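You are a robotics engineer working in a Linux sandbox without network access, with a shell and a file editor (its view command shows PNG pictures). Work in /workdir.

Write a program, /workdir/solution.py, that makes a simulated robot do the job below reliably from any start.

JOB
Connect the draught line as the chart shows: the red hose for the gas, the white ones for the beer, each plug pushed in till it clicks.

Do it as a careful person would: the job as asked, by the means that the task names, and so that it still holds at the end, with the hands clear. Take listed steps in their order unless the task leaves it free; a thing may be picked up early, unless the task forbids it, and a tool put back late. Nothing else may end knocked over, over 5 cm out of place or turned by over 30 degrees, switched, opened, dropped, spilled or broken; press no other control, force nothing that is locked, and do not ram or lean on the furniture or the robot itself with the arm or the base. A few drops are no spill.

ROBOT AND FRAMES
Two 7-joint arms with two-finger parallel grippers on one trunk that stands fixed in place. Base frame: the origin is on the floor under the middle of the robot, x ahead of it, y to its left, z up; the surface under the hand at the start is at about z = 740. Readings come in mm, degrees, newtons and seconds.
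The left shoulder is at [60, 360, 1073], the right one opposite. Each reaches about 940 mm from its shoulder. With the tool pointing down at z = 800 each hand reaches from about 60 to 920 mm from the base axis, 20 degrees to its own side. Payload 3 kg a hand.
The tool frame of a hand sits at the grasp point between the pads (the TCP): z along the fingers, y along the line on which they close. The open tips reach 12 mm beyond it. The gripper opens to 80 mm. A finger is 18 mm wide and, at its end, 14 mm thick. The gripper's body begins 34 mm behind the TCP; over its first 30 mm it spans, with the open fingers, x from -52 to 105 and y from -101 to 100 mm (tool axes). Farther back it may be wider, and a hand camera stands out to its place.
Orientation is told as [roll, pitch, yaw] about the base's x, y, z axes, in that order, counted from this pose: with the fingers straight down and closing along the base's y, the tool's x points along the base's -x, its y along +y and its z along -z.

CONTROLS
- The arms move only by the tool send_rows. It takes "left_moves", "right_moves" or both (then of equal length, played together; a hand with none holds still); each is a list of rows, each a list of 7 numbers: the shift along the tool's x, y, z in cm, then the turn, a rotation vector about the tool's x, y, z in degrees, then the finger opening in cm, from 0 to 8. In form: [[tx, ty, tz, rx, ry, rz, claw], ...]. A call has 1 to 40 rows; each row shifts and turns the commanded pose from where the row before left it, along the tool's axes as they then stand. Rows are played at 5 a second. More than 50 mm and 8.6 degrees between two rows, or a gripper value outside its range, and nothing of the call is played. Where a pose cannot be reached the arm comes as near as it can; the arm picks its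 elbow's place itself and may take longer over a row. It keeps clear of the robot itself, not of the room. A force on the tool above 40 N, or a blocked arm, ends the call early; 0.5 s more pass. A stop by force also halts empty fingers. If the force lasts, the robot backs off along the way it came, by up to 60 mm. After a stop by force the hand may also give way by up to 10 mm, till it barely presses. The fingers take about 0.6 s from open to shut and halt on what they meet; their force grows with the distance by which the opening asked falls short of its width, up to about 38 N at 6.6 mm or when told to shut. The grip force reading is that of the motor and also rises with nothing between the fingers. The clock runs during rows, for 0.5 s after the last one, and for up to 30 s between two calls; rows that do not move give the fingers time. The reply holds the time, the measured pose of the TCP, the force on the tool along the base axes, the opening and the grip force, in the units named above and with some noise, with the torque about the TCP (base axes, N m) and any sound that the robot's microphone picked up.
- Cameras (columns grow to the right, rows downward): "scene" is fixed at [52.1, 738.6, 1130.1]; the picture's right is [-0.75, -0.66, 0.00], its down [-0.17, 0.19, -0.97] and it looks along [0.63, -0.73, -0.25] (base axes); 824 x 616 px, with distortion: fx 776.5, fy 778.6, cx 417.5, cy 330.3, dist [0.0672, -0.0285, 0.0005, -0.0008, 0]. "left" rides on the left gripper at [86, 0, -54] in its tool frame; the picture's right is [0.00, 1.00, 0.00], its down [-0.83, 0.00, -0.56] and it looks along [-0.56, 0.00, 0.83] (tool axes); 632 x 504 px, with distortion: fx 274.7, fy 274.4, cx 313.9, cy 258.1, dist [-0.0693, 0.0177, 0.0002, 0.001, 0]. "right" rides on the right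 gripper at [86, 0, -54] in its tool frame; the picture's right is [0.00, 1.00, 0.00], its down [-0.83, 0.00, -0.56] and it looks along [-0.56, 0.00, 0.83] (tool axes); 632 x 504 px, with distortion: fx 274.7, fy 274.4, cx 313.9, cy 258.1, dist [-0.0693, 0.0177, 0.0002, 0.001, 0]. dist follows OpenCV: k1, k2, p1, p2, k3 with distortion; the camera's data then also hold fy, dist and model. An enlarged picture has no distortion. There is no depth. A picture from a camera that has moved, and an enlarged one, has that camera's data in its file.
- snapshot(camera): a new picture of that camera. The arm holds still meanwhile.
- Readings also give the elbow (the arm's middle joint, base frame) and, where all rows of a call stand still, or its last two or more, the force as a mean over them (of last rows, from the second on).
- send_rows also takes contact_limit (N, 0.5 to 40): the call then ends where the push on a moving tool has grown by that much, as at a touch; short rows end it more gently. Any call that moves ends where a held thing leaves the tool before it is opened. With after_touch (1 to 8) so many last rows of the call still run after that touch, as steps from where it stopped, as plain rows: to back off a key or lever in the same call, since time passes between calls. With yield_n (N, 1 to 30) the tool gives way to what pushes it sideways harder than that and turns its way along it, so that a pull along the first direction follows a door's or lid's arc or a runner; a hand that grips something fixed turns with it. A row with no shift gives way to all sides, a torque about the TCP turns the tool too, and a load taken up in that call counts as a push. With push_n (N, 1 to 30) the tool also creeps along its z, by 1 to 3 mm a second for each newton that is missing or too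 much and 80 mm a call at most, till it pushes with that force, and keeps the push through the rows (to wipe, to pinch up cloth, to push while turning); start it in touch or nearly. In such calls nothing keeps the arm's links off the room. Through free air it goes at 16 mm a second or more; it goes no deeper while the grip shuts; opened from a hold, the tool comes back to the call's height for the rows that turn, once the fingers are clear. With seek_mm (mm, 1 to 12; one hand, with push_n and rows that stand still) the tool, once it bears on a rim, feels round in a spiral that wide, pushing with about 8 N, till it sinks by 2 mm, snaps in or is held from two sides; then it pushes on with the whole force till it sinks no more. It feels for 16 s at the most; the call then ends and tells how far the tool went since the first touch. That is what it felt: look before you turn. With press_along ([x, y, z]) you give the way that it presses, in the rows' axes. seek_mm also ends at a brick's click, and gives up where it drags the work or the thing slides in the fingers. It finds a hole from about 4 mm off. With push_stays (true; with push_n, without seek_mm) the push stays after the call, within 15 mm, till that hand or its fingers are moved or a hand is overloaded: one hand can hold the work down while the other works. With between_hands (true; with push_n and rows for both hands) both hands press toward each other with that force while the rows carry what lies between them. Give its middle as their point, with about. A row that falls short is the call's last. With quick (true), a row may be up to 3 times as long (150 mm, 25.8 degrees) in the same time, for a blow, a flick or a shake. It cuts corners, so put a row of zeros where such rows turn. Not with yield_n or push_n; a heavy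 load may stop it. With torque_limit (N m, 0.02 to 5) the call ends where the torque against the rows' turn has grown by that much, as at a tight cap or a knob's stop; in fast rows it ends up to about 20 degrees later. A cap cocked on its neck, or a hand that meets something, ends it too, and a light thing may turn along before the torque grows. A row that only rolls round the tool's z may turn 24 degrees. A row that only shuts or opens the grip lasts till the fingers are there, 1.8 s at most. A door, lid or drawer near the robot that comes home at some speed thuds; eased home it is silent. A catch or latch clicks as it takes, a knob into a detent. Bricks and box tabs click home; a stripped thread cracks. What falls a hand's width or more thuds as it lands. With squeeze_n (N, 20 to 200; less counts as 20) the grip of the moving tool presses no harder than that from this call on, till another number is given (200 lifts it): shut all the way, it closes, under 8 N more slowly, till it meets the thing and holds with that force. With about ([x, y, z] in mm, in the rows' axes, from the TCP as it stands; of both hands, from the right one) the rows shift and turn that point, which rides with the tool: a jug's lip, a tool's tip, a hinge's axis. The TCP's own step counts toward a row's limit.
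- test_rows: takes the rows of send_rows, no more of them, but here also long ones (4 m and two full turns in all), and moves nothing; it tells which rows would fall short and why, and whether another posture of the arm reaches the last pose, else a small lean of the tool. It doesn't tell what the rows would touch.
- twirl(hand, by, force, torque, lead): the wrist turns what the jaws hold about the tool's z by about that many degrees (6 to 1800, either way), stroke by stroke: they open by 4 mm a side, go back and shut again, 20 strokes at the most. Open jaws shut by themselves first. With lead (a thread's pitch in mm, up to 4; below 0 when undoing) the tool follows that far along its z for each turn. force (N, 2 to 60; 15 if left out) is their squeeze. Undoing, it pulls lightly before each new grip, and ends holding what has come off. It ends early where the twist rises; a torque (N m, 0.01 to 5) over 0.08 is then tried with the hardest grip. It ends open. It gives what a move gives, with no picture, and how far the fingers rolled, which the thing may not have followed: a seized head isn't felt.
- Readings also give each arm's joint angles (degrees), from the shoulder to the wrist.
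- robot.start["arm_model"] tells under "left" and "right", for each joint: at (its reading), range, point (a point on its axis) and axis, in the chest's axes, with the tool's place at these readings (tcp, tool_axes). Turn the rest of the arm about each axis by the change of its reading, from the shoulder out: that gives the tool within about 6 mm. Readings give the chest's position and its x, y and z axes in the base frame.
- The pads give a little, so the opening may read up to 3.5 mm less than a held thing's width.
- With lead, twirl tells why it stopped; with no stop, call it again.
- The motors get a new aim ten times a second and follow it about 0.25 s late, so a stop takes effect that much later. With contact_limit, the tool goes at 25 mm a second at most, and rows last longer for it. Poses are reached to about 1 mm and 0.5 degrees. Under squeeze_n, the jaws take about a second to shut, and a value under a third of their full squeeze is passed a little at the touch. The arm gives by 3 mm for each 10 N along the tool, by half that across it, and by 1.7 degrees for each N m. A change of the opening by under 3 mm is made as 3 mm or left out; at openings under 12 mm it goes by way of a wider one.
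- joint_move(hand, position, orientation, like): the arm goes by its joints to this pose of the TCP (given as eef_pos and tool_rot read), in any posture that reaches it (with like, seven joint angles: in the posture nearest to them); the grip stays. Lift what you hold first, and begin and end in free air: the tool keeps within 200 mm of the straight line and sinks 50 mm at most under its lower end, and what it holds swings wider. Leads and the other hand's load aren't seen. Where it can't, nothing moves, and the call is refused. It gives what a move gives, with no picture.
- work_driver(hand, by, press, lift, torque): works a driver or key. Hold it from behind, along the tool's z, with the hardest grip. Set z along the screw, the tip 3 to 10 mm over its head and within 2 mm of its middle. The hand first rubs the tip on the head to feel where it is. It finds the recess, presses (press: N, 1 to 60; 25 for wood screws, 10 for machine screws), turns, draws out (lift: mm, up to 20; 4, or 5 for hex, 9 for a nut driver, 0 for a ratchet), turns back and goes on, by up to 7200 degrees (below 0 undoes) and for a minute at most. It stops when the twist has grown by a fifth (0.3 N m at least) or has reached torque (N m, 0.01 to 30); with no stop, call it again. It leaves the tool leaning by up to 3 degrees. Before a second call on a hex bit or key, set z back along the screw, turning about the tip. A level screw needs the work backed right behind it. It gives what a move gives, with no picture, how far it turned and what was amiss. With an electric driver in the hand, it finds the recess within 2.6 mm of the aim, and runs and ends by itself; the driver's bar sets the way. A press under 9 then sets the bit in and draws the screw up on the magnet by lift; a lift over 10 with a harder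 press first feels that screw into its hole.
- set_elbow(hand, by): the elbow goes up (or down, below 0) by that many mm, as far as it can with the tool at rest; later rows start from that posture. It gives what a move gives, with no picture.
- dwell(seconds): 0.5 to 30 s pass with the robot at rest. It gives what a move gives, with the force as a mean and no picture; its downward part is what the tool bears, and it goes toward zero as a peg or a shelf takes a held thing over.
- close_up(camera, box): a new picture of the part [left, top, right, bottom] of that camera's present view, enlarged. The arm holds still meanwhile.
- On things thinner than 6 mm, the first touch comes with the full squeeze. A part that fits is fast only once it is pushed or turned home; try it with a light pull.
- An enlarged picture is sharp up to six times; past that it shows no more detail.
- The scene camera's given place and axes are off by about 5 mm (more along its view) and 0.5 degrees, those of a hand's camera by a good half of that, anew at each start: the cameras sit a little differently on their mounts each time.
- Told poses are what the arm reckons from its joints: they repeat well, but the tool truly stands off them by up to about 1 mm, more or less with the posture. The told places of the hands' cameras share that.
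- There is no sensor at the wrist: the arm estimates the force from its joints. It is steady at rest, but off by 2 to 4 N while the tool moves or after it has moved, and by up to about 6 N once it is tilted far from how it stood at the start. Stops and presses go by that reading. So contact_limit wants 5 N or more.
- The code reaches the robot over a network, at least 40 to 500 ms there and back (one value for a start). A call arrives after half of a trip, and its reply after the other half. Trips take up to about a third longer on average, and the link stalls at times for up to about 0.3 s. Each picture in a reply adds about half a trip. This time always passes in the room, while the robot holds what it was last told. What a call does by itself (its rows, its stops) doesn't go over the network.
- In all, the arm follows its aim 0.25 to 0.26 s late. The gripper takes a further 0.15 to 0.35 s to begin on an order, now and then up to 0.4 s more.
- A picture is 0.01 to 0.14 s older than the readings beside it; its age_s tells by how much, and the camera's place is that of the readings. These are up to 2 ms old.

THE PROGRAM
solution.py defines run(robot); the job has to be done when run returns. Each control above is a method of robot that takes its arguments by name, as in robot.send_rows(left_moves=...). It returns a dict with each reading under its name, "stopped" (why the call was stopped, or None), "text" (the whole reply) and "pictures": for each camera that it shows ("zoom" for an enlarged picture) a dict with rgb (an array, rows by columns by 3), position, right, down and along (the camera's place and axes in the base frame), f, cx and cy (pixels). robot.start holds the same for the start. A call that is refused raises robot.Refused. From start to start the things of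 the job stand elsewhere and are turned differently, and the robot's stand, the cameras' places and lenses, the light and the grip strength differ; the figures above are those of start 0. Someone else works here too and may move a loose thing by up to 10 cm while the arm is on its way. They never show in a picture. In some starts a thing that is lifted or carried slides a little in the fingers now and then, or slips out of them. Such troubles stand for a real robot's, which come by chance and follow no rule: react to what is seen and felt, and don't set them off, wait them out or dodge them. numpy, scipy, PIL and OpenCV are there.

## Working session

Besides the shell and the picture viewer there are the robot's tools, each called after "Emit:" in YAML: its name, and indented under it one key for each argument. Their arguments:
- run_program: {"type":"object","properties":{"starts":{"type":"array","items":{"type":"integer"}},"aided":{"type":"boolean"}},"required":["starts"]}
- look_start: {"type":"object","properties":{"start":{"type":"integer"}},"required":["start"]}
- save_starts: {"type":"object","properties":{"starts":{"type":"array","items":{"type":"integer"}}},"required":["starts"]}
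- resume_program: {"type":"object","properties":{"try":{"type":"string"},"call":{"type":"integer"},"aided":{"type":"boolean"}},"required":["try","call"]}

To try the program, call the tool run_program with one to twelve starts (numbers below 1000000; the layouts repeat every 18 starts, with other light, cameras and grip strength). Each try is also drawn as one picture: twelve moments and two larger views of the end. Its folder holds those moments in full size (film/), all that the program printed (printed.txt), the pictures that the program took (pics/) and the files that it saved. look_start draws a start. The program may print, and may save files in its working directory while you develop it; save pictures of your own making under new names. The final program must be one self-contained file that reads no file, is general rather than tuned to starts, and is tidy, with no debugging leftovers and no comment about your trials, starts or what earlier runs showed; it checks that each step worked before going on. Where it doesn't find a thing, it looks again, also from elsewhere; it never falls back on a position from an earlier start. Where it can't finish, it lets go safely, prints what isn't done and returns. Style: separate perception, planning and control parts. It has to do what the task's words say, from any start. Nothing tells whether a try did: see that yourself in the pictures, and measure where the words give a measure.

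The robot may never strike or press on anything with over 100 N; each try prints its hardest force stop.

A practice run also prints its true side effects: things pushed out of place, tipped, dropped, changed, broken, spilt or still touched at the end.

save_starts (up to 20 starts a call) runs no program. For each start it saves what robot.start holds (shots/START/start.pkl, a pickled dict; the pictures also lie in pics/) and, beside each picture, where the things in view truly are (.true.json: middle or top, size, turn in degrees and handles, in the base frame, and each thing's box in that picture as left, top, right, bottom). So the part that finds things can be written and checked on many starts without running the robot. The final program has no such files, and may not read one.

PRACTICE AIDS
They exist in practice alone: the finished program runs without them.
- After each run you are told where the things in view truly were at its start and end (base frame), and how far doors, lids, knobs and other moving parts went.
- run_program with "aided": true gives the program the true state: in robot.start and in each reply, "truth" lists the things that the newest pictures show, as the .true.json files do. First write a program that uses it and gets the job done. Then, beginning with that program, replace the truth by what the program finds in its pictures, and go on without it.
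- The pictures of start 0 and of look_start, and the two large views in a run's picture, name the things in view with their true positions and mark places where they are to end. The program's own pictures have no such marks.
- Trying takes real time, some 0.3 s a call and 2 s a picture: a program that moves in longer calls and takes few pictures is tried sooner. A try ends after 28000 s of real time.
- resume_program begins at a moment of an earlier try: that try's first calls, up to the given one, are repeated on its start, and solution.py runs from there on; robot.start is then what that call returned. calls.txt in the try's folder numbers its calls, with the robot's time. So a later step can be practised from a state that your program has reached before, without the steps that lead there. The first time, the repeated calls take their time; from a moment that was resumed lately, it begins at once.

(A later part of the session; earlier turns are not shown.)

```bash
cd /workdir && sed -n 1,577p parts/20_perception.py | head -c 29500
```

```text
# ---------------------------------------------------------------------------------------------
# Perception
# ---------------------------------------------------------------------------------------------

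def sample(image, uv):
    """Bilinear samples of a one-channel image at (column, row) places."""
    return ndimage.map_coordinates(image, [uv[..., 1], uv[..., 0]], order=1, mode="constant")


class View:
    """A hand camera's picture, placed by the tool's pose and the camera's mount on the tool."""

    def __init__(self, picture, tool_position, tool_axes, mount):
        self.picture, self.tool_position, self.tool_axes = picture, tool_position, tool_axes
        self.rgb = picture["rgb"]
        self.focal = np.array([picture["f"], picture.get("fy", picture["f"])])
        self.centre = np.array([picture["cx"], picture["cy"]])
        self.dist = np.array(picture.get("dist", np.zeros(5)), float)
        self.place(mount)

    def place(self, mount):
        """`mount` holds the camera's place in the tool frame and a small turn off its told axes."""
        self.position = self.tool_position + self.tool_axes @ mount[:3]
        told = np.array([self.picture[k] for k in ("right", "down", "along")], float)
        turn = Rotation.from_rotvec(self.tool_axes @ mount[3:], degrees=True)
        self.axes = (turn * Rotation.from_matrix(told.T)).as_matrix().T

    def project(self, points):
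        q = (np.asarray(points) - self.position) @ self.axes.T
        x, y = (np.clip(q[..., i] / np.maximum(q[..., 2], 1.0), -2.0, 2.0) for i in (0, 1))
        k1, k2, p1, p2, k3 = self.dist
        r2 = x * x + y * y
        radial = 1 + r2 * (k1 + r2 * (k2 + r2 * k3))
        return np.stack([x * radial + 2 * p1 * x * y + p2 * (r2 + 2 * x * x),
                         y * radial + 2 * p2 * x * y + p1 * (r2 + 2 * y * y)],
                        axis=-1) * self.focal + self.centre

    def rays(self, uv):
        seen = ((np.reshape(uv, (-1, 2)) - self.centre) / self.focal)[:, None]
        flat = cv2.undistortPointsIter(seen, np.eye(3), self.dist, None, None, (3, 30, 1e-8))[:, 0]
        d = np.c_[flat, np.ones(len(flat))] @ self.axes
        return d / np.linalg.norm(d, axis=1, keepdims=True)

    def rectify(self, origin, column_step, row_step, size):
        """The picture laid out on a plane; black where the plane is out of view."""
        rows, columns = np.mgrid[:size[1], :size[0]]
        uv = self.project(origin + columns[..., None] * column_step + rows[..., None] * row_step)
        return cv2.remap(self.rgb, uv.astype(np.float32), None, cv2.INTER_LINEAR).astype(np.float32)


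def slide_to_plane(eye, points, axis, value):
    """Where the lines from `eye` through `points` meet the plane on which that axis has `value`."""
    d = points - eye
    return eye + d * ((value - eye[..., axis]) / d[..., axis])[..., None]


# --- Sockets ---

def find_filter(view):
    """Rough (x, y) of the foot of the blue filter's front, or None."""
    image = cv2.GaussianBlur(view.rgb, (0, 0), 1.2).astype(float) + 4
    blue = (image[..., 2] > 1.3 * image[..., 0]) & (image[..., 2] > 1.1 * image[..., 1])
    labels, count = ndimage.label(ndimage.binary_opening(blue, np.ones((5, 5))))
    if not count:
        return None
    rows, columns = np.nonzero(labels == 1 + np.bincount(labels.ravel())[1:].argmax())
    if len(rows) < 500:
        return None
    spots = slide_to_plane(view.position, view.position + view.rays(np.c_[columns, rows]), 2, BENCH_Z)
    front = np.percentile(spots[:, 0], 1)
    return np.array([front, np.median(spots[spots[:, 0] < front + 25, 1])])


def colour_name(rgb):
    red, green, blue = rgb + 4.0
    if blue > 1.25 * red:
        return "blue"
    if red > 1.3 * blue and red - blue > 16:
        return "red" if green - blue < 0.25 * (red - blue) else "wood"
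    return "black"


def find_rings(view, face_x):
    """Pixel place and surrounding colour of each socket ring on an upright face near `face_x`."""
    scale, half = 0.5, 29
    radius = np.hypot(*np.mgrid[-half:half + 1, -half:half + 1]) * scale
    inner, outer = RING_RADII
    pattern = ramp(radius, inner - 0.25, inner + 0.25) * ramp(radius, outer + 0.25, outer - 0.25)
    origin = np.array([face_x, view.position[1] - 400, BENCH_Z + 130])
    image = view.rectify(origin, scale * Y, -scale * Z, (1600, 320))
    match = cv2.matchTemplate(image.min(axis=2), cv2.GaussianBlur(np.float32(pattern), (0, 0), 1.3),
                              cv2.TM_CCOEFF_NORMED)
    peaks = (match == ndimage.maximum_filter(match, 41)) & (match > 0.66)
    rings = []
    for v, u in np.argwhere(peaks[1:-1, 1:-1]) + 1:
        patch = image[v:v + 2 * half + 1, u:u + 2 * half + 1]
        if not patch.max(axis=2).all():
            continue
        du, dv = ((c - a) / (2 * (2 * b - a - c)) for a, b, c in (match[v, u - 1:u + 2], match[v - 1:v + 2, u]))
        spot = origin + scale * ((u + du + half) * Y - (v + dv + half) * Z)
        rings.append((view.project(spot), np.median(patch[radius > outer + 2], axis=0)))
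    return rings


def ring_rays(views, face_x):
    """One record for each ring in each view: (side, view, ray, colour round it)."""
    return [(side, view, view.rays(uv)[0], rgb)
            for side in views for view in views[side] for uv, rgb in find_rings(view, face_x)]


def meet_face(seen, face_x):
    eyes = np.array([view.position for _, view, _, _ in seen])
    return slide_to_plane(eyes, eyes + np.array([ray for _, _, ray, _ in seen]), 0, face_x)


def sweep_face(views, guess_x):
    """The x of the plane on which the rings of the several views fall together."""
    seen = [s for offset in (-30, 0, 30) for s in ring_rays(views, guess_x + offset)]
    if len(seen) < 10:
        raise Trouble("no sockets in view")

    def agreement(x):
        spots = meet_face(seen, x)
        return np.exp(-((spots[:, None] - spots) ** 2).sum(axis=2) / 50).sum()
    return max(np.arange(guess_x - 80, guess_x + 80, 2.0), key=agreement)


def name_sockets(ys, colours):
    """Port names of sockets that are listed from left to right."""
    groups = [[0]]
    for i in range(1, len(ys)):
        if colours[i] == colours[i - 1] and ys[i - 1] - ys[i] < 80:
            groups[-1].append(i)
        else:
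            groups.append([i])
    names = [name for g in groups for name in PORTS.get((colours[g[0]], len(g)), (None,) * len(g))]
    if sorted(filter(None, names)) != sorted(COLOUR_OF):
        raise Trouble("not every socket was found")
    return names


def measure_sockets(views, mounts, guess_x):
    """Fit the row of sockets and both camera mounts to the rings seen from several poses.

    Returns the sockets as each arm reckons them, {side: {port: place}}, and the mounts.
    """
    face_x = sweep_face(views, guess_x)
    seen = ring_rays(views, face_x)
    spots = meet_face(seen, face_x)
    level = np.median(spots[:, 2])
    order = [i for i in np.argsort(-spots[:, 1]) if abs(spots[i, 2] - level) < 12]
    groups = np.split(order, 1 + np.flatnonzero(-np.diff(spots[order, 1]) > 14))
    groups = [g for g in groups if len(g) >= 3]
    ys = [np.median(spots[g, 1]) for g in groups]
    names = name_sockets(ys, [colour_name(np.median([seen[i][3] for i in g], axis=0)) for g in groups])

    sides = list(views)
    used = [seen[i] for g in groups for i in g]
    socket = np.concatenate([[k] * len(g) for k, g in enumerate(groups)])
    arm = np.array([sides.index(s[0]) for s in used])
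    eyes = np.array([s[1].position for s in used])
    axes = np.array([s[1].tool_axes for s in used])
    rays = np.array([s[2] for s in used])
    spread = np.tile([3.0, 3.0, 3.0, 0.3, 0.3, 0.3, 0.8, 0.8, 0.8], len(sides))

    def unpack(p):
        row = np.c_[np.full(len(ys), p[0]), p[2:2 + len(ys)], np.full(len(ys), p[1])]
        per_arm = p[2 + len(ys):].reshape(len(sides), 9)
        return row[None] + per_arm[:, None, 6:], per_arm[:, :6]

    def residuals(p):
        places, change = unpack(p)
        shift, turn = (np.einsum("nij,nj->ni", axes, c) for c in (change[arm, :3], np.radians(change[arm, 3:])))
        miss = np.cross(places[arm, socket] - eyes - shift, rays + np.cross(turn, rays))
        return np.r_[miss.ravel() / 0.5, p[2 + len(ys):] / spread]

    fit = optimize.least_squares(residuals, np.r_[face_x, level, ys, 0 * spread], loss="soft_l1")
    if np.median(np.abs(fit.fun)) > 1.5:
        raise Trouble("the views of the sockets disagree")
    places, change = unpack(fit.x)
    return ({side: {name: place for name, place in zip(names, row) if name} for side, row in zip(sides, places)},
            {side: mounts[side] + c for side, c in zip(sides, change)})


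# --- The bench from above ---

@dataclass
class End:
    """One end of a hose: a plug that lies loose, or one that sits in the socket `port`."""
    centre: np.ndarray
    yaw: float
    port: str = None
    doubt: float = 0.0
    pitch: float = 0.0
    pinned: bool = False    # the hose's other half lies across this one

    @property
    def tail(self):
        return self.centre - PLUG_TAIL * heading(self.yaw)


@dataclass(eq=False)
class Hose:
    """A hose from the collar of ends[0] on; ends[1] is None where that plug was not seen."""
    colour: str
    ends: tuple
    points: np.ndarray
    certainty: float = 0.0
    beneath: set = field(default_factory=set)   # the hoses that lie across this one

    @property
    def ports(self):
        return [end.port for end in self.ends if end and end.port]


def seated_end(port, place):
    return End(place - PLUG_HALF * X, 0.0, port)


def colour_maps(image, reach):
    """How white and how red each pixel is (0 to 1), in an image that is scaled to the mat's grey."""
    darkest = image.min(axis=2)
    ground = cv2.morphologyEx(cv2.blur(darkest, (3, 3)), cv2.MORPH_OPEN, np.ones((reach, reach), np.uint8))
    ground = np.clip(cv2.blur(ground, (reach, reach)), 0.6, 1.3)
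    white = ramp(darkest / ground, 1.3, 1.7) * ramp(darkest / (image.max(axis=2) + 1e-3), 0.6, 0.72)
    red = ramp(image[..., 0] / (image[..., 1:].max(axis=2) + 0.1), 1.45, 1.95)
    return {"white": white, "red": red}


class BenchMap:
    """The bench in front of the appliances at 1 mm a pixel, from pictures that share one viewpoint."""
    LEVEL = BENCH_Z + 5
    DEPTH = 400

    def __init__(self, tiles, face_x, y_range):
        self.eye = tiles[0].position
        self.face_x = face_x
        self.origin = np.array([face_x - self.DEPTH, y_range[0], self.LEVEL])
        size = (int(y_range[1] - y_range[0]), self.DEPTH + 40)
        total, weight = 0.0, 1e-6
        for tile in tiles:
            image = tile.rectify(self.origin, Y, X, size)
            inside = ndimage.binary_erosion(image.any(axis=2), iterations=2)
            mat = np.median(image[150:self.DEPTH - 20][inside[150:self.DEPTH - 20]], axis=0)
            share = ndimage.distance_transform_edt(inside)[..., None] ** 2
            total, weight = total + share * image / mat, weight + share
        self.image = np.float32(total / weight)
        self.shown = colour_maps(self.image, 31)
        self.maps = {colour: shown.copy() for colour, shown in self.shown.items()}
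        for shown in self.maps.values():
            shown[self.DEPTH + 1:] = 0

    def pixel(self, points):
        return (slide_to_plane(self.eye, np.asarray(points), 2, self.LEVEL) - self.origin)[..., 1::-1]

    def point(self, uv, z):
        flat = self.origin + uv[..., :1] * Y + uv[..., 1:] * X
        return slide_to_plane(self.eye, flat, 2, z)

    def free_area(self):
        """(front x, right y, left y) of the bare mat; edges or other things bound it."""
        image = cv2.blur(self.image, (3, 3))
        grey = (image.min(axis=2) > 0.8 * image.max(axis=2)) & (image[..., 1] > 0.5)
        free = (grey | (ndimage.maximum_filter(self.maps["red"], 7) > 0.5))[:self.DEPTH - 5]
        middle = free.shape[1] // 2

        def run_out(share, limit):
            stops = np.flatnonzero(ndimage.median_filter(share, 5) < limit)
            return stops[0] if len(stops) else len(share)
        front = len(free) - run_out(free[::-1, middle - 250:middle + 250].mean(axis=1), 0.7)
        share = free[front + 5:].mean(axis=0)
        right, left = middle - run_out(share[middle::-1], 0.6), middle + run_out(share[middle:], 0.8)
        return self.origin[0] + front, self.origin[1] + right, self.origin[1] + left

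    def holds_plug(self, end, colour):
        """Whether a plug of that colour stands out of the socket, hard by the face."""
        body = end.centre + np.array([[u, v, 6.0] for u in (-10, -5, 0, 5) for v in (-4, 0, 4)])
        return sample(self.shown[colour], self.pixel(body)).mean() > 0.6

    def evidence(self, colour):
        """The map of one colour, undecided where a hose of the other one may hide it."""
        other = self.maps["red" if colour == "white" else "white"]
        return np.maximum(self.maps[colour], 0.62 * ndimage.maximum_filter(other, 3))


def grid(us, vs):
    return np.array(list(itertools.product(us, vs)), float)


def find_plugs(bench, colour, seated):
    """Loose plugs of a colour, best first: a thick oblong with a hose at one end only."""
    own, shown = bench.maps[colour], bench.evidence(colour)
    body = grid(range(-10, 11, 4), range(-6, 7, 3))
    beside = np.r_[grid(range(-12, 13, 4), (-12.5, 12.5)), grid((-18, -22, 18, 22), (-8, 8))]
    behind, ahead = grid((-19, -23, -27, -31, -35, -39), (0,)), grid((35, 38, 41), (0,))
    shape = ((1.0, shown, body), (-0.6, own, beside), (0.15, shown, behind), (-0.1, own, ahead))
    edges = ((1.0, shown, np.r_[grid(range(-12, 13, 3), (-7, 7)), grid((-12, 12), (-5, -6, 5, 6))]),
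             (-1.0, own, np.r_[grid(range(-12, 13, 3), (-10, 10)), grid((-15.5, 15.5), (-6.5, -7.5, 6.5, 7.5))]))

    def best_yaws(pattern, spots, yaws):
        turns = [np.array([[np.sin(a), np.cos(a)], [np.cos(a), -np.sin(a)]]) for a in np.radians(yaws)]
        scores = np.array([sum(weight * sample(image, spots[:, None] + part @ turn).mean(axis=1)
                               for weight, image, part in pattern) for turn in turns])
        return scores.max(axis=0), yaws[scores.argmax(axis=0)]

    spots = np.argwhere(cv2.blur(own, (11, 11))[::2, ::2] > 0.55)[:, ::-1] * 2.0
    scores, yaws = best_yaws(shape, spots, np.arange(0, 360, 7.5))
    taken = [bench.pixel(point) for end in seated for point in (end.centre, end.tail)]
    plugs = []
    for i in np.argsort(-scores):
        if scores[i] < 0.82 or len(plugs) == 8:
            break
        if all(np.linalg.norm(spots[i] - t) > 15 for t in taken):
            near = spots[i] + grid(range(-5, 6), range(-5, 6))
            fits, turns = best_yaws(edges, near, yaws[i] + np.arange(-10, 11, 2.0))
            plugs.append(End(bench.point(near[fits.argmax()], BENCH_Z + PLUG_RADIUS), wrap(turns[fits.argmax()]),
                             doubt=1.0 - float(ramp(scores[i], 0.85, 1.03))))
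            taken += [spots[i], bench.pixel(plugs[-1].tail + 6 * heading(plugs[-1].yaw))]
    return plugs


def follow(shown, start, angle, goals, outside):
    """Beam search along a hose in the map.

    `goals` are (pixel, angle) at which it may end. Returns {goal index: [(cost, pixels)]};
    the index None stands for running off the mat.
    """
    step = 4.0
    turns = np.radians(np.arange(-21, 22, 3.5))
    place, angle, cost = start[None], np.array([angle]), np.zeros(1)
    history, arrivals = [], {}
    for n in range(1, int(1.2 * HOSE_LENGTH / step)):
        parent = np.repeat(np.arange(len(place)), len(turns))
        turn = np.tile(turns, len(place))
        angle = angle[parent] + turn
        ahead = np.c_[np.cos(angle), np.sin(angle)]
        across = ahead[:, ::-1] * [-1, 1]
        place = place[parent] + step * ahead
        far_left, left, middle, right, far_right = (sample(shown, place + k * across) for k in (-5, -1.8, 0, 1.8, 5))
        cost = (cost[parent] + 3.0 * (1 - (left + middle + right) / 3) ** 2
                + 0.15 * np.minimum(far_left, far_right) + (4.0 if n > 2 else 1.0) * turn ** 2)
        order = np.argsort(cost)
        order = order[cost[order] < min(cost[order[0]] + 14, 45)]
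        if not len(order):
            break
        cell = np.round(np.c_[place[order] / 1.3, angle[order] / 0.12]).astype(int) @ [1 << 24, 1 << 12, 1]
        order = order[np.sort(np.unique(cell, return_index=True)[1])]
        region = np.round(place[order] / 8).astype(int) @ [1 << 12, 1]
        by_region = np.argsort(region, kind="stable")
        rank = np.arange(len(order)) - np.searchsorted(region[by_region], region[by_region])
        order = order[np.sort(by_region[rank < 20])][:400]
        place, angle, cost = place[order], angle[order], cost[order]
        history.append((place, parent[order]))
        for k, (goal, goal_angle) in enumerate(goals):
            total = cost + ((place - goal) ** 2).sum(axis=1) / 8 + 8 * (1 - np.cos(angle - goal_angle))
            i = total.argmin()
            if total[i] - cost[i] < 6:
                arrivals.setdefault(k, []).append((total[i], n, i))
        off = np.flatnonzero(outside(place))
        if len(off):
            arrivals.setdefault(None, []).append((cost[off[0]], n, off[0]))

    def path(n, i):
        pixels = []
        for places, parents in history[n - 1::-1]:
            pixels.append(places[i])
            i = parents[i]
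        return np.array(pixels + [start])[::-1]
    return {k: [(c, path(n, i)) for c, n, i in found] for k, found in arrivals.items()}


def lift_trace(bench, pixels, first, last):
    """The trace in space: a loose hose lies on the bench, and a stiff one slopes down from a socket."""
    s = arc_lengths(pixels)
    z = np.full(len(s), BENCH_Z + HOSE_RADIUS)
    for end, distance in ((first, s), (last, s[-1] - s)):
        if end:
            reach = DROOP if end.port else 50.0
            rise = end.centre[2] - BENCH_Z - HOSE_RADIUS
            z = np.maximum(z, BENCH_Z + HOSE_RADIUS + rise * np.cos(np.pi / 2 * ramp(distance, 0, reach)) ** 2)
    return bench.point(pixels, z)


def pairings(free, links):
    """Every way of choosing links among the ends `free` that uses no end twice."""
    if not free:
        yield ()
        return
    first, rest = free[0], free[1:]
    yield from pairings(rest, links)
    for other in (None,) + rest:
        if (first, other) in links:
            for more in pairings(tuple(k for k in rest if k != other), links):
                yield ((first, other),) + more


def trace_hoses(bench, colour, ends, area, known):
    """Join the ends into hoses that are smooth, of the right length and cover what is seen.

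    `known` are the hoses of the last look: plugs that have not moved likely keep their mates.
    """
    front, right, _ = area
    shown = bench.evidence(colour)
    goals = []
    for end in ends:
        tail, centre = bench.pixel([end.tail, end.centre])
        goals.append((tail, np.arctan2(*(centre - tail)[::-1])))

    def outside(uv):
        return (uv[:, 0] < right - bench.origin[1] - 2) | (uv[:, 1] < front - bench.origin[0] - 2)

    def unmoved(end):
        return next((k for k, hose in enumerate(known) for old in hose.ends if old and hose.colour == colour
                     and np.linalg.norm(old.centre - end.centre) < 6 and abs(wrap(old.yaw - end.yaw)) < 20), None)

    links = {}
    for i, (tail, angle) in enumerate(goals):
        for j, found in follow(shown, tail, angle + np.pi, goals, outside).items():
            if j == i:
                continue
            key = (i, j) if j is None or i < j else (j, i)
            for cost, pixels in found:
                points = lift_trace(bench, pixels, ends[i], None if j is None else ends[j])
                excess = arc_lengths(points)[-1] - HOSE_LENGTH
                if j is None:
                    cost += 14 + max(excess, 0) / 4 - 0.02 * len(pixels)
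                else:
                    cost += min((excess / 9) ** 2, abs(excess) / 3, 12 if outside(pixels).sum() > 5 else np.inf)
                    if ends[i].port and ends[j].port:
                        cost += -4 if MATE_OF[ends[i].port] == ends[j].port else 8
                    elif unmoved(ends[i]) is not None and unmoved(ends[j]) is not None:
                        former = [known[unmoved(ends[k])] for k in (i, j)]
                        trust = 2 + 0.5 * min(16, *(hose.certainty for hose in former))
                        cost += -trust if former[0] is former[1] else trust
                if cost < links.get(key, (np.inf,))[0]:
                    links[key] = (cost, pixels, points if key[0] == i else points[::-1])

    marks = np.argwhere(ndimage.binary_erosion(bench.maps[colour] > 0.6)[::2, ::2])[:, ::-1] * 2.0
    for end in ends:
        axis = bench.pixel(end.centre + np.outer(np.arange(-20, 31, 5), heading(end.yaw)))
        marks = marks[cKDTree(axis).query(marks)[0] > 11]
    covers = {key: cKDTree(link[1]).query(marks)[0] < 4.5 for key, link in links.items()}

    def total(choice):
        used = {k for key in choice for k in key}
        times = np.sum([covers[key] for key in choice], axis=0)
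        return (sum(links[key][0] for key in choice) - 0.12 * (times > 0).sum() + 0.03 * (times > 1).sum()
                + sum(25 * (1 - end.doubt) for k, end in enumerate(ends) if k not in used))

    count = sum(row[0] == colour for row in CHART)
    ranked = sorted(((total(c), c) for c in pairings(tuple(range(len(ends))), links)
                     if sum(1 if j is not None else 0.5 for _, j in c) <= count), key=lambda r: r[0])
    lowest, best = ranked[0]
    return [Hose(colour, (ends[i], None if j is None else ends[j]), links[i, j][2],
                 next(cost for cost, c in ranked if (i, j) not in c) - lowest) for i, j in best]


def centre_line(bench, hose):
    """Pixels along the middle of a hose and its plugs, 1 mm apart."""
    first, last = ([end.centre + PLUG_HALF * heading(end.yaw)] if end else [] for end in hose.ends)
    pixels = bench.pixel([*first, *hose.points, *last])
    return along_curve(pixels, np.arange(0, arc_lengths(pixels)[-1], 1.0))


def roughness(bench, pixels):
    """How much the colour changes along a line; where hoses cross, the upper one is the smoother."""
    across = np.gradient(pixels, axis=0)[:, ::-1] * [1, -1]
    shades = [np.mean([sample(bench.image[..., c], pixels + k * across) for k in (-1, 0, 1)], axis=0) for c in range(3)]
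    return np.abs(np.diff(np.log(np.add(shades, 0.1)))).sum()


def note_crossings(bench, hoses):
    """Find out what lies on top wherever a hose crosses another one or itself."""
    lines = {hose: centre_line(bench, hose) for hose in hoses}
    for first, second in itertools.combinations_with_replacement(hoses, 2):
        ours, theirs = lines[first], lines[second]
        if first is second:
            ours, theirs = ours[:len(ours) // 2 - 15], ours[len(ours) // 2 + 15:]
        if min(len(ours), len(theirs)) < 2:
            continue
        gaps = cKDTree(theirs).query(ours)[0]
        for (stretch,) in ndimage.find_objects(ndimage.label(gaps < 7)[0]):
            crossing = theirs[cKDTree(ours[stretch]).query(theirs)[0] < 7]
            if gaps[stretch].min() > 2 or min(len(ours[stretch]), len(crossing)) < 2:
                continue
            first_on_top = roughness(bench, ours[stretch]) < roughness(bench, crossing)
            if first is not second:
                lower, upper = (second, first) if first_on_top else (first, second)
                lower.beneath.add(upper)
            elif first.ends[int(first_on_top)]:
                first.ends[int(first_on_top)].pinned = True


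def find_strays(bench, hoses, area):
    """Points of hose or plug on the bench that belong to no trace."""
    seen = ndimage.binary_erosion(np.maximum(*bench.maps.values()) > 0.6)
    pixels = np.argwhere(seen[::3, ::3])[:, ::-1] * 3.0
    for hose in hoses:
        pixels = pixels[cKDTree(centre_line(bench, hose)).query(pixels)[0] > 18]
    points = bench.point(pixels, BENCH_Z + HOSE_RADIUS)
    front, right, left = area
    return points[(points[:, 0] > front + 5) & (points[:, 0] < bench.face_x - 20)
                  & (points[:, 1] > right + 5) & (points[:, 1] < left - 8)]


# --- From close by ---

def close_map(view, colour):
    """How white or how red each pixel of a close view is, on a scale on which shade is a mere offset."""
    image = np.log(cv2.GaussianBlur(view.rgb, (0, 0), 1.0).astype(np.float32) + 6)
    return image[..., 0] - image[..., 1:].max(axis=2) if colour == "red" else image.min(axis=2)


def stands_out(image, inside, outside):
    """How clearly (0 to 1) the pixels `inside` stand out from those `outside`."""
    return np.tanh(np.maximum(sample(image, inside) - sample(image, outside), 0) / 0.22)


def find_stretch(view, colour, place, yaw):
    """How far to the left of `place` a stretch of hose with that yaw runs, and how clearly (0 to 1)."""
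    image, shifts = close_map(view, colour), np.arange(-14, 14.1, 1.0)
    points = place + np.outer(np.linspace(-9, 9, 7), heading(yaw)) + shifts[:, None, None] * heading(yaw + 90)
    scores = np.min([stands_out(image, view.project(points + side * 1.5), view.project(points + side * 8))
                     for side in (heading(yaw + 90), heading(yaw - 90))], axis=0).mean(axis=1)
    best = np.argmax(ndimage.uniform_filter1d(scores, 3) - np.abs(shifts) / 100)
    return shifts[best], scores[best]


def plug_outline(view, centre, yaw, pitch):
    """Points on the outline of a lying plug's body in a view, and steps of 1 mm outward from them.

    The rear end is left out: it is in its own shade.
    """
    corner = np.radians(22.5 + 45.0 * np.arange(8))[:, None]
    ahead, left, up = Rotation.from_euler("ZY", [yaw, -pitch], degrees=True).as_matrix().T
    rim = PLUG_RADIUS / np.cos(np.pi / 8) * (np.cos(corner) * left + np.sin(corner) * up)
    corners = view.project(centre + np.r_[rim + PLUG_HALF * ahead, rim - PLUG_HALF * ahead])
    first = cv2.convexHull(np.float32(corners), returnPoints=False)[:, 0]
    second = np.roll(first, -1)
    lit = (first < 8) | (second < 8)
    start, edge = corners[first[lit]], corners[second[lit]] - corners[first[lit]]
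    length = np.linalg.norm(edge, axis=1)
    at = np.linspace(0, length.sum(), 90, endpoint=False)
    k = np.searchsorted(np.cumsum(length), at, side="right")
    direction = edge[k] / length[k, None]
    points = start[k] + (at - np.cumsum(length)[k] + length[k])[:, None] * direction
    return points, direction[:, ::-1] * [1, -1] * view.focal[0] / ((centre - view.position) @ view.axes[2])


def fit_plug(views, colour, guess, search):
    """Fit a plug's outline to close views, from a guess that is within `search` mm.

    Returns the plug and the weakest contrast (0 to 1) along its outline in a view.
    """
    maps = [close_map(view, colour) for view in views]
    in_space = len(views) > 1
    frame = np.array([heading(guess.yaw), heading(guess.yaw + 90), Z * in_space])

    def contrasts(p, widths):
        out = []
        for view, image in zip(views, maps):
            points, outward = plug_outline(view, guess.centre + p[:3] @ frame, guess.yaw + p[3], p[4] * in_space)
            steps = np.multiply.outer(widths, outward)
            out.append(stands_out(image, points - steps, points + steps).mean())
        return np.array(out)

    def cost(p, widths):
        return 0.0005 * p[2] ** 2 + 0.0001 * p[4] ** 2 - contrasts(p, widths).mean()

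    offsets = np.arange(-search, search + 0.1, 2.0)
    p = min((np.array([u, v, 0.0, 0.0, 0.0]) for u in offsets for v in offsets), key=lambda p: cost(p, (1.5, 3.0)))
    for widths, size in (((1.0, 2.0, 3.0), 2.0), ((0.4, 0.9), 0.6)):
        simplex = np.r_[[p], p + size * np.diag([1, 1, 0.5, 3, 2])]
        p = optimize.minimize(cost, p, args=(widths,), method="Nelder-Mead",
                              options=dict(initial_simplex=simplex, xatol=0.05, fatol=1e-4)).x
    return End(guess.centre + p[:3] @ frame, guess.yaw + p[3], pitch=p[4]), contrasts(p, (1.0, 2.0)).min()
```

```bash
cd /workdir && cat dev/show2.py && grep -E "MOVE|PRINT|SCENE" runs/021_start46/log.txt | cut -c1-230 | head -100
```

```text
# compact montage: show2.py run k k k ... (or a-b)
__name__='x';exec(open('/workdir/dev/show.py').read())
st,O=load('runs/'+sys.argv[1]);K=[]
for a in sys.argv[2:]: K+=list(range(int(a.split('-')[0]),int(a.split('-')[-1])+1))
ims=[]
for k in K:
    if k>=len(O): continue
    o=O[k];b=bench_of(o);s=o['scene'];im=draw(b,s.hoses,[e for h in s.hoses for e in h.ends if e],s.area).copy()
    for u in b.pixel(s.strays).astype(int).tolist() if len(s.strays) else (): cv2.circle(im,u,2,(0,128,255),-1)
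    if o['move']: im[:60]=0;draw_move(b,im,o['move']);im[60:90]=im[5:35]
    cv2.putText(im,'%d %s %s'%(k,'' if o.get('ok',True) else 'FAIL',''.join('%d<%d '%(i,s.hoses.index(u)) for i,h in enumerate(s.hoses) for u in h.beneath)),(430,84),0,.7,(0,255,255),2)
    ims.append(im[60:425,30:])
n=len(ims);mont(ims,'view/m.png',2 if n<=4 else 3,scale=1 if n<=4 else .66)
SCENE () [('r', [], 434, 101, True, []), ('w', [], 433, 6, True, [3]), ('w', [], 436, 88, True, []), ('w', [], 440, 6, True, [1])] strays 0
MOVE hoist red left None link 0 [674.  158.7 -99.5] cost 10.43 0.00 [659.4 100.  -46.7]
PRINT Trying anew: the hose has caught on something or slipped
SCENE () [('r', [], 434, 111, True, []), ('w', [], 433, 29, True, [3]), ('w', [], 436, 110, True, []), ('w', [], 440, 29, True, [1])] strays 0
MOVE pull white right None link 21 [626.5 -19.6 129.5] cost 10.84 0.00 [633.   14.9  54.3]
SCENE () [('r', [], 434, 110, True, []), ('w', [], 440, 97, True, []), ('w', [], 432, 6, True, [3]), ('w', [], 436, 6, True, [2])] strays 0
MOVE hoist red left None link 0 [674.1 157.  -99.5] cost 12.32 0.90 [672.2  92.3 -42.3]
SCENE () [('r', [], 441, 35, True, []), ('w', [], 432, 26, True, [2]), ('w', [], 436, 26, True, [1]), ('w', [], 436, 101, True, [0])] strays 0
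MOVE insert red left CO2 OUT link 21 [732.6 209.1  -5.5] cost 9.93 0.00 [712.9 346.1   0. ]
SCENE ('CO2 OUT',) [('r', ['CO2 OUT'], 448, 112, True, []), ('w', [], 436, 107, True, [0]), ('w', [], 432, 46, True, [3]), ('w', [], 436, 46, True, [2])] strays 0
MOVE insert red left KEG GAS link 21 [666.8 146.1 -56.5] cost 2.54 0.00 [712.9 248.9   0. ]
PRINT Trying anew: the plug does not click
SCENE ('CO2 OUT',) [('r', ['CO2 OUT'], 448, 114, True, []), ('w', [], 436, 45, True, [3]), ('w', [], 436, 97, True, [0]), ('w', [], 436, 45, True, [1])] strays 0
MOVE pull red left None link 21 [679.1 144.1 -56. ] cost 3.87 0.00 [669.9 198.6 -32.7]
SCENE ('CO2 OUT',) [('r', ['CO2 OUT'], 454, 112, True, []), ('w', [], 436, 46, True, [3]), ('w', [], 436, 106, True, [0]), ('w', [], 436, 46, True, [1])] strays 0
MOVE insert red left KEG GAS link 21 [668.2 199.2 -49. ] cost 3.69 0.00 [712.9 248.9   0. ]
PRINT Trying anew: the plug does not click
SCENE ('CO2 OUT',) [('r', ['CO2 OUT'], 455, 111, True, []), ('w', [], 436, 97, True, [0]), ('w', [], 432, 46, True, [3]), ('w', [], 436, 46, True, [2])] strays 0
MOVE insert red left KEG GAS link 21 [690.8 196.7 -30. ] cost 3.23 0.00 [712.9 248.9   0. ]
PRINT Trying anew: the plug does not click
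SCENE ('CO2 OUT',) [('r', ['CO2 OUT'], 454, 123, True, []), ('w', [], 432, 46, True, [3]), ('w', [], 436, 105, True, [0]), ('w', [], 436, 46, True, [1])] strays 0
MOVE insert red left KEG GAS link 21 [690.8 200.  -24.5] cost 4.70 0.90 [712.9 248.9   0. ]
PRINT Trying anew: the plug does not click
SCENE ('CO2 OUT',) [('r', ['CO2 OUT'], 438, 111, True, []), ('w', [], 436, 47, True, [2]), ('w', [], 432, 47, True, [1]), ('w', [], 436, 105, True, [0])] strays 0
MOVE pull red left None link 17 [679.  286.2 -10. ] cost 6.96 0.30 [644.4 251.  -29.6]
PRINT Trying anew: the hose is not where it was
SCENE ('CO2 OUT',) [('r', ['CO2 OUT'], 439, 119, True, []), ('w', [], 436, 104, True, [0]), ('w', [], 432, 45, True, [3]), ('w', [], 436, 45, True, [2])] strays 0
MOVE pull red left None link 18 [700.9 283.9  -5.3] cost 7.96 0.30 [645.9 248.  -20.8]
PRINT Trying anew: the hose is not where it was
SCENE ('CO2 OUT',) [('r', ['CO2 OUT'], 439, 122, True, []), ('w', [], 436, 45, True, [2]), ('w', [], 436, 45, True, [1]), ('w', [], 436, 104, True, [0])] strays 0
MOVE pull red left None link 16 [658.3 289.8 -15.4] cost 8.98 0.30 [583.6 247.7 -13.7]
PRINT Trying anew: the hose is not where it was
SCENE ('CO2 OUT',) [('r', ['CO2 OUT'], 438, 122, True, []), ('w', [], 432, 47, True, [3]), ('w', [], 440, 36, True, [0]), ('w', [], 436, 47, True, [1])] strays 0
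MOVE pull red left None link 15 [635.4 293.   -5.2] cost 10.04 0.30 [579.3 300.4 -26.5]
PRINT Trying anew: the hose has caught on something or slipped
PRINT Looking again: the left hand cannot get there
SCENE () [('r', [], 263, 44, False, []), ('w', [], 439, 51, True, [0]), ('w', [], 434, 44, True, [3]), ('w', [], 438, 44, True, [2])] strays 0
MOVE pull white right None link 1 [619.3 -15.5 101.4] cost 12.64 0.30 [586.2 -97.   61. ]
SCENE () [('r', [], 259, 47, False, []), ('w', [], 171, 21, False, []), ('w', [], 438, 12, True, [4, 1]), ('w', [], 436, 57, True, [0]), ('w', [], 191, 12, False, [2])] strays 0
MOVE hoist white right None link 0 [ 672.1 -173.4   50.5] cost 11.39 0.00 [ 709.1 -110.1  -21. ]
SCENE () [('r', [], 259, 48, False, []), ('w', [], 436, 51, True, [0]), ('w', [], 433, 9, True, [3]), ('w', [], 197, 4, False, [2])] strays 0
MOVE insert white right TAP IN link 0 [ 714.8 -113.4    9.5] cost 13.75 0.00 [ 712.9 -218.3    0. ]
SCENE ('TAP IN',) [('r', [], 259, 47, False, []), ('w', ['TAP IN'], 436, 8, True, [3]), ('w', [], 436, 53, True, [0]), ('w', [], 201, 8, False, [1])] strays 0
MOVE pull white right None link 13 [ 539.7 -121.8   91. ] cost 6.70 0.30 [ 550.8 -146.7   54.4]
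SCENE ('TAP IN',) [('r', [], 259, 47, False, []), ('w', ['TAP IN'], 432, 7, True, [3]), ('w', [], 436, 53, True, [0]), ('w', [], 225, 7, False, [1])] strays 0
MOVE rake white left None link None [678.7  32.2   0. ] cost 12.45 0.30 [594.4  32.2   0. ]
SCENE ('TAP IN',) [('r', [], 259, 47, False, []), ('w', ['TAP IN'], 438, 8, True, [2]), ('w', [], 201, 8, False, [1]), ('w', [], 436, 52, True, [0])] strays 0
MOVE pull white right None link 13 [ 538.9 -154.6   84.4] cost 8.78 0.40 [ 600.8 -174.5   66.4]
SCENE ('TAP IN',) [('r', [], 259, 47, False, []), ('w', ['TAP IN'], 430, 7, True, [3, 4]), ('w', [], 436, 26, True, [0]), ('w', [], 202, 7, False, []), ('w', [], 114, 0, False, [3])] strays 0
MOVE pull red left None link 5 [655.5 246.9  10.7] cost 14.56 0.30 [641.1 248.6  73.8]
PRINT Trying anew: the hose is not where it was
SCENE ('TAP IN',) [('r', [], 259, 47, False, []), ('w', ['TAP IN'], 434, 19, True, [4]), ('w', [], 436, 49, True, [0]), ('w', [], 202, 9, False, [1, 4]), ('w', [], 106, 2, False, [])] strays 0
MOVE pull red left None link 11 [ 529.1  215.  -167.7] cost 12.58 0.48 [516.1 249.9 -92.9]
PRINT Trying anew: the hose is not where it was
SCENE ('TAP IN',) [('r', [], 259, 47, False, []), ('w', ['TAP IN'], 430, 25, True, [4]), ('w', [], 436, 51, True, [0]), ('w', [], 202, 9, False, [4, 1]), ('w', [], 110, 2, False, [])] strays 0
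MOVE pull red left None link 12 [ 508.2  210.1 -164.4] cost 12.35 0.42 [498.9 204.1 -67.4]
PRINT Trying anew: the hose is not where it was
SCENE ('TAP IN',) [('r', [], 259, 47, False, []), ('w', ['TAP IN'], 430, 24, True, [4]), ('w', [], 436, 50, True, [0]), ('w', [], 202, 7, False, [1]), ('w', [], 106, 0, False, [3])] strays 0
MOVE pull white right None link 14 [ 561.4 -182.1   71.7] cost 14.79 0.30 [ 630.  -163.3   44.5]
SCENE ('TAP IN',) [('r', [], 259, 47, False, []), ('w', ['TAP IN'], 433, 4, True, [3]), ('w', [], 436, 55, True, [0]), ('w', [], 192, 4, False, [])] strays 0
MOVE pull white left None link 6 [ 568.6 -123.2 -166.5] cost 11.67 0.32 [653.2  19.1 -83.5]
SCENE ('TAP IN',) [('r', [], 259, 47, False, []), ('w', ['TAP IN'], 432, 60, True, []), ('w', [], 436, 96, True, [0]), ('w', [], 196, 36, False, [])] strays 0
MOVE insert white right COOLER OUT link 21 [668.  -29.1  62. ] cost 3.81 0.01 [705.9  23.8   0. ]
SCENE ('TAP IN', 'COOLER OUT') [('r', [], 259, 48, False, []), ('w', ['TAP IN', 'COOLER OUT'], 433, 70, True, []), ('w', [], 436, 51, True, [0]), ('w', [], 196, 17, False, [])] strays 0
MOVE hoist white right None link 0 [685.4  34.8  21. ] cost 9.17 1.01 [716.6 -52.7  20.2]
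SCENE ('TAP IN', 'COOLER OUT') [('r', [], 259, 47, False, []), ('w', ['TAP IN', 'COOLER OUT'], 433, 36, True, [2]), ('w', [], 212, 34, False, []), ('w', [], 436, 51, True, [0])] strays 0
MOVE hoist white right None link 0 [720.  -54.1  17. ] cost 9.05 0.12 [695.3 -57.5  31.4]
SCENE ('TAP IN', 'COOLER OUT') [('r', [], 259, 47, False, []), ('w', ['TAP IN', 'COOLER OUT'], 433, 34, True, [3]), ('w', [], 436, 49, True, [0]), ('w', [], 196, 37, False, []), ('w', [], 75, 0, False, [])] strays 0
MOVE hoist white right None link 0 [701.9 -58.3  24.5] cost 10.17 0.00 [704.4 -57.1  29.4]
SCENE ('TAP IN', 'COOLER OUT') [('r', [], 259, 47, False, []), ('w', ['TAP IN', 'COOLER OUT'], 433, 34, True, [2]), ('w', [], 196, 39, False, []), ('w', [], 436, 50, True, [0])] strays 0
MOVE pull red left None link 11 [529.3 215.3  11.5] cost 10.93 0.99 [503.3 180.3  81.9]
PRINT Trying anew: the fingers met something
SCENE ('TAP IN', 'COOLER OUT') [('r', [], 259, 47, False, []), ('w', ['TAP IN', 'COOLER OUT'], 433, 35, True, [3]), ('w', [], 436, 50, True, [0]), ('w', [], 196, 38, False, [])] strays 0
MOVE hoist white right None link 0 [700.4 -62.8  24.5] cost 11.26 0.12 [717.7 -57.8  19.9]
SCENE ('TAP IN', 'COOLER OUT') [('r', [], 259, 46, False, []), ('w', ['TAP IN', 'COOLER OUT'], 433, 40, True, [2]), ('w', [], 212, 39, False, []), ('w', [], 436, 50, True, [0])] strays 0
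MOVE hoist white right None link 0 [718.  -59.1  17. ] cost 11.67 0.12 [715.4 -52.8   9.2]
PRINT Not done: CO2 OUT to KEG GAS
PRINT Not done: KEG BEER to FILTER IN
PRINT Not done: FILTER OUT to COOLER IN
```

```bash
cd /workdir && export OMP_NUM_THREADS=1 && python3 dev/show2.py runs/021_start46 0-11
```

```text
Traceback (most recent call last):
  File "/workdir/dev/show2.py", line 3, in <module>
    st,O=load('runs/'+sys.argv[1]);K=[]
         ~~~~^^^^^^^^^^^^^^^^^^^^^
  File "<string>", line 3, in load
FileNotFoundError: [Errno 2] No such file or directory: 'runs/runs/021_start46/rec.pkl'
```

```bash
cd /workdir && export OMP_NUM_THREADS=1 && python3 dev/show2.py 021_start46 0 1 2 3 4 12 13 14 15 26 27 28
```

```text
(no output)
```

View /workdir/view/m.png

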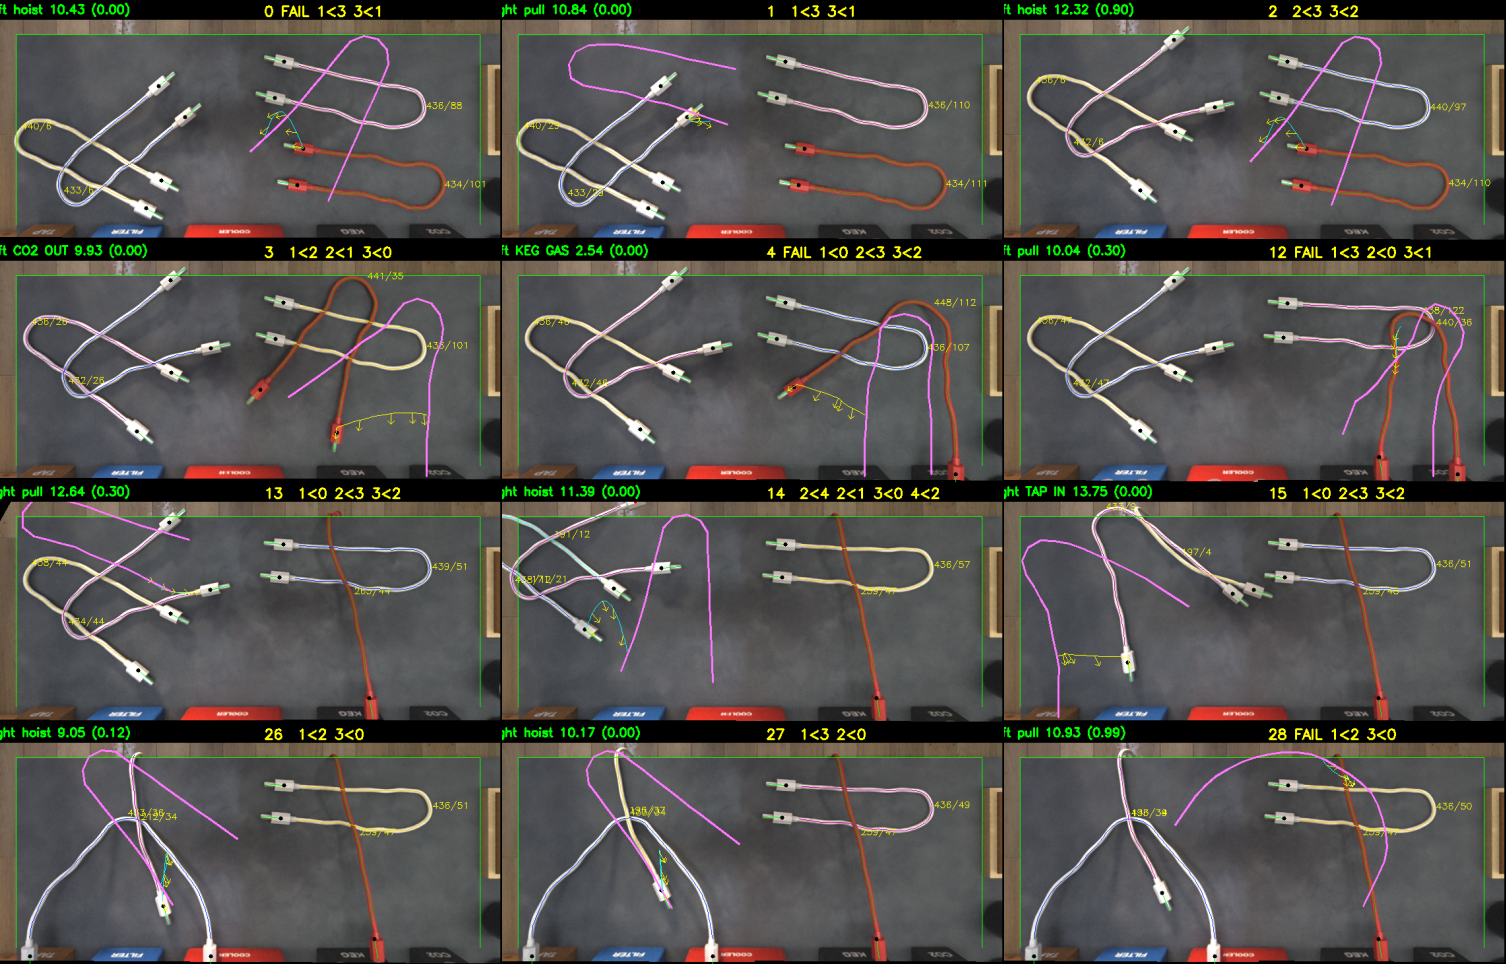

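```bash
cd /workdir && awk '/^MOVE/{n++} n==5' runs/021_start46/log.txt | cut -c1-330 | sed 's/J \[[^]]*\]//' ; echo; awk '/^MOVE/{n++} n==9' runs/021_start46/log.txt | cut -c1-330 | sed 's/J \[[^]]*\]//'
```

```text
MOVE insert red left KEG GAS link 21 [666.8 146.1 -56.5] cost 2.54 0.00 [712.9 248.9   0. ]
   232.3 l [667.5 146.3 989.7] [0.0, 0.0, -56.5] F [0.1, 1.3, 0.7] w 24.8 
   233.6 l [666.6 146.  880.7] [0.1, 0.0, -56.4] F [-0.4, 0.5, 1.1] w 24.8 
   FIT [671.  139.3 748.3] -54.5 from [670.1 141.1 748.3] -56.5 q 1.00
   235.5 l [667.  144.  811.5] [0.4, -25.0, -54.9] F [0.2, 0.7, -0.7] w 24.8 
   FIT [669.8 140.6 751.2] -55.4 from [671.  139.3 748.3] -54.5 q 1.00
   TEST 22 True
   237.8 l [666.8 144.8 809. ] [0.0, -19.5, -55.6] F [1.0, 1.3, -0.8] w 24.8 
   241.2 l [666.6 144.9 758.6] [0.0, -19.5, -55.6] F [0.1, 0.7, 0.6] w 24.8 
   242.7 l [666.6 144.9 758.6] [0.0, -19.5, -55.6] F [0.1, 0.6, 0.6] w 16.5 
   245.7 l [666.9 145.9 816.1] [-0.2, -24.9, -56.2] F [0.8, 1.8, -2.1] w 16.5 
   252.1 l [712.7 248.5 816.7] [0.0, -24.8, -0.3] F [-0.2, 0.4, -0.4] w 16.2 
   253.9 l [734.6 248.4 800.3] [0.0, -24.8, 0.1] F [0.7, 0.3, -0.9] w 16.2 
   255.3 l [751.8 249.4 800. ] [0.1, -24.8, 0.1] F [0.5, 0.8, -1.6] w 16.2 
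   272.8 l [758.6 251.2 795.6] [0.0, -24.6, 0.0] F [-5.7, -3.4, -2.6] w 15.8  the left tool went since the first touch: [2.4, 2.5, -5.0]
   274.5 l [737.5 249.7 802.2] [0.1, -25.3, 0.0] F [0.9, 1.7, -0.9] w 15.8 
   275.9 l [754.5 250.1 801.8] [0.1, -25.3, 0.0] F [-1.9, 0.4, -0.5] w 15.8 
   293.4 l [758.9 256.4 802.4] [0.1, -25.0, 0.0] F [-8.1, 0.3, -3.2] w 15.8  the left tool went since the first touch: [0.2, 6.6, 0.0]
   301.3 l [669.6 146.4 817.8] [0.2, -25.2, -56.4] F [0.6, 2.6, 1.0] w 15.5 
   304.9 l [671.  145.7 764.8] [0.3, -25.1, -56.5] F [2.9, -0.7, 3.8] w 15.5  stopped in row 6 (left hand): the force on the tool changed by as much as was asked; the commanded pose now lies on the row's line, as far along as the tool got
   306.7 l [670.9 145.8 764.7] [0.3, -25.1, -56.5] F [1.1, 1.5, -0.1] w 25.7 
   309.4 l [669.3 145.9 813.9] [0.3, -25.1, -56.4] F [0.5, 0.0, -2.0] w 25.7 
   311.1 l [669.6 147.  988.1] [0.2, -25.0, -56.4] F [0.8, 0.7, -1.5] w 25.7 
PRINT Trying anew: the plug does not click
   313.9 l [ 651.5   63.7 1096. ] [-0.1, 8.1, 0.0] F [-1.4, 1.7, -1.8] w 25.7 
SCENE ('CO2 OUT',) [('r', ['CO2 OUT'], 448, 114, True, []), ('w', [], 436, 45, True, [3]), ('w', [], 436, 97, True, [0]), ('w', [], 436, 45, True, [1])] strays 0

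MOVE insert red left KEG GAS link 21 [690.8 200.  -24.5] cost 4.70 0.90 [712.9 248.9   0. ]
   495.3 l [691.2 199.4 989.8] [0.0, 0.0, -24.5] F [-0.5, -0.7, -0.3] w 24.8 
   496.6 l [690.5 200.2 880.6] [0.1, -0.1, -24.4] F [-2.4, 0.5, 0.7] w 24.8 
   FIT [699.5 193.9 748.3] -29.9 from [696.9 196.6 748.3] -24.5 q 1.00
   498.4 l [694.8 196.5 812.5] [0.0, -24.9, -29.9] F [0.0, 2.1, 1.4] w 24.8 
   FIT [695.5 195.5 755.6] -30.1 from [699.5 193.9 748.3] -29.9 q 1.00
   TEST 22 True
   501.0 l [690.  197.  811.2] [0.0, -33.1, -30.3] F [-0.1, 1.5, 0.3] w 24.8 
   504.4 l [689.7 199.  759.9] [0.0, -33.1, -30.3] F [1.2, 0.3, 0.7] w 24.8 
   505.9 l [689.7 199.1 759.8] [0.0, -33.1, -30.3] F [1.3, 0.3, 0.7] w 15.8 
   508.9 l [691.2 199.3 815.8] [-0.3, -24.9, -24.4] F [0.8, 1.3, -1.3] w 15.8 
   513.4 l [713.3 248.9 816.5] [0.0, -25.1, 0.0] F [-0.9, 1.0, -1.6] w 15.8 
   515.1 l [735.4 248.9 800.2] [0.0, -25.1, 0.0] F [-0.7, 1.8, 0.7] w 15.8 
   516.5 l [752.4 248.8 800.6] [0.0, -25.2, 0.0] F [-0.1, 1.3, -1.5] w 15.8 
   524.6 l [777.9 249.1 801.5] [0.3, -17.8, 0.0] F [-3.3, 0.9, 2.2] w 15.8  the left tool went since the first touch: [23.0, 0.2, 1.4] stopped in row 5 (left hand): it sank and bears again, or is held from two sides; the commanded pose is now the measured one
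   525.7 l [777.9 249.1 801.5] [0.3, -17.7, 0.0] F [-9.3, 2.2, 4.0] w 15.8 
   528.2 l [735.3 248.8 799.7] [-0.2, -25.0, 0.2] F [0.4, 1.4, -0.2] w 15.8 
   529.6 l [751.7 249.  799.6] [-0.2, -24.9, 0.2] F [-1.7, 0.8, -0.7] w 15.8 
   548.5 l [776.6 248.9 803.3] [0.3, -21.7, 0.2] F [-20.4, 1.4, -1.2] w 15.8  the left tool went since the first touch: [9.2, -0.2, 5.2]
   549.8 l [776.8 248.9 803.3] [0.4, -21.5, 0.2] F [-28.8, 1.3, 0.5] w 15.8 
   551.4 l [774.2 249.  803.9] [0.4, -23.0, 0.1] F [-5.4, 1.4, -1.1] w 15.8  stopped in row 2 (left hand): the force on the tool changed by as much as was asked; the commanded pose now lies on the row's line, as far along as the tool got
   552.7 l [774.  249.  801.6] [0.4, -23.0, 0.1] F [0.7, 1.4, -4.1] w 15.8  stopped in row 2 (left hand): the force on the tool changed by as much as was asked; the commanded pose now lies on the row's line, as far along as the tool got
   555.0 l [774.  249.  801.5] [0.4, -23.2, 0.1] F [0.1, 0.9, 0.1] w 25.7 
   556.7 l [774.6 248.9 991.6] [0.5, -23.0, 0.1] F [0.7, 0.4, 0.1] w 25.7 
PRINT Trying anew: the plug does not click
   558.9 l [ 651.6   63.2 1095.3] [0.0, 7.8, 0.1] F [-1.1, 1.7, -1.2] w 25.7 
SCENE ('CO2 OUT',) [('r', ['CO2 OUT'], 438, 111, True, []), ('w', [], 436, 47, True, [2]), ('w', [], 432, 47, True, [1]), ('w', [], 436, 105, True, [0])] strays 0
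```

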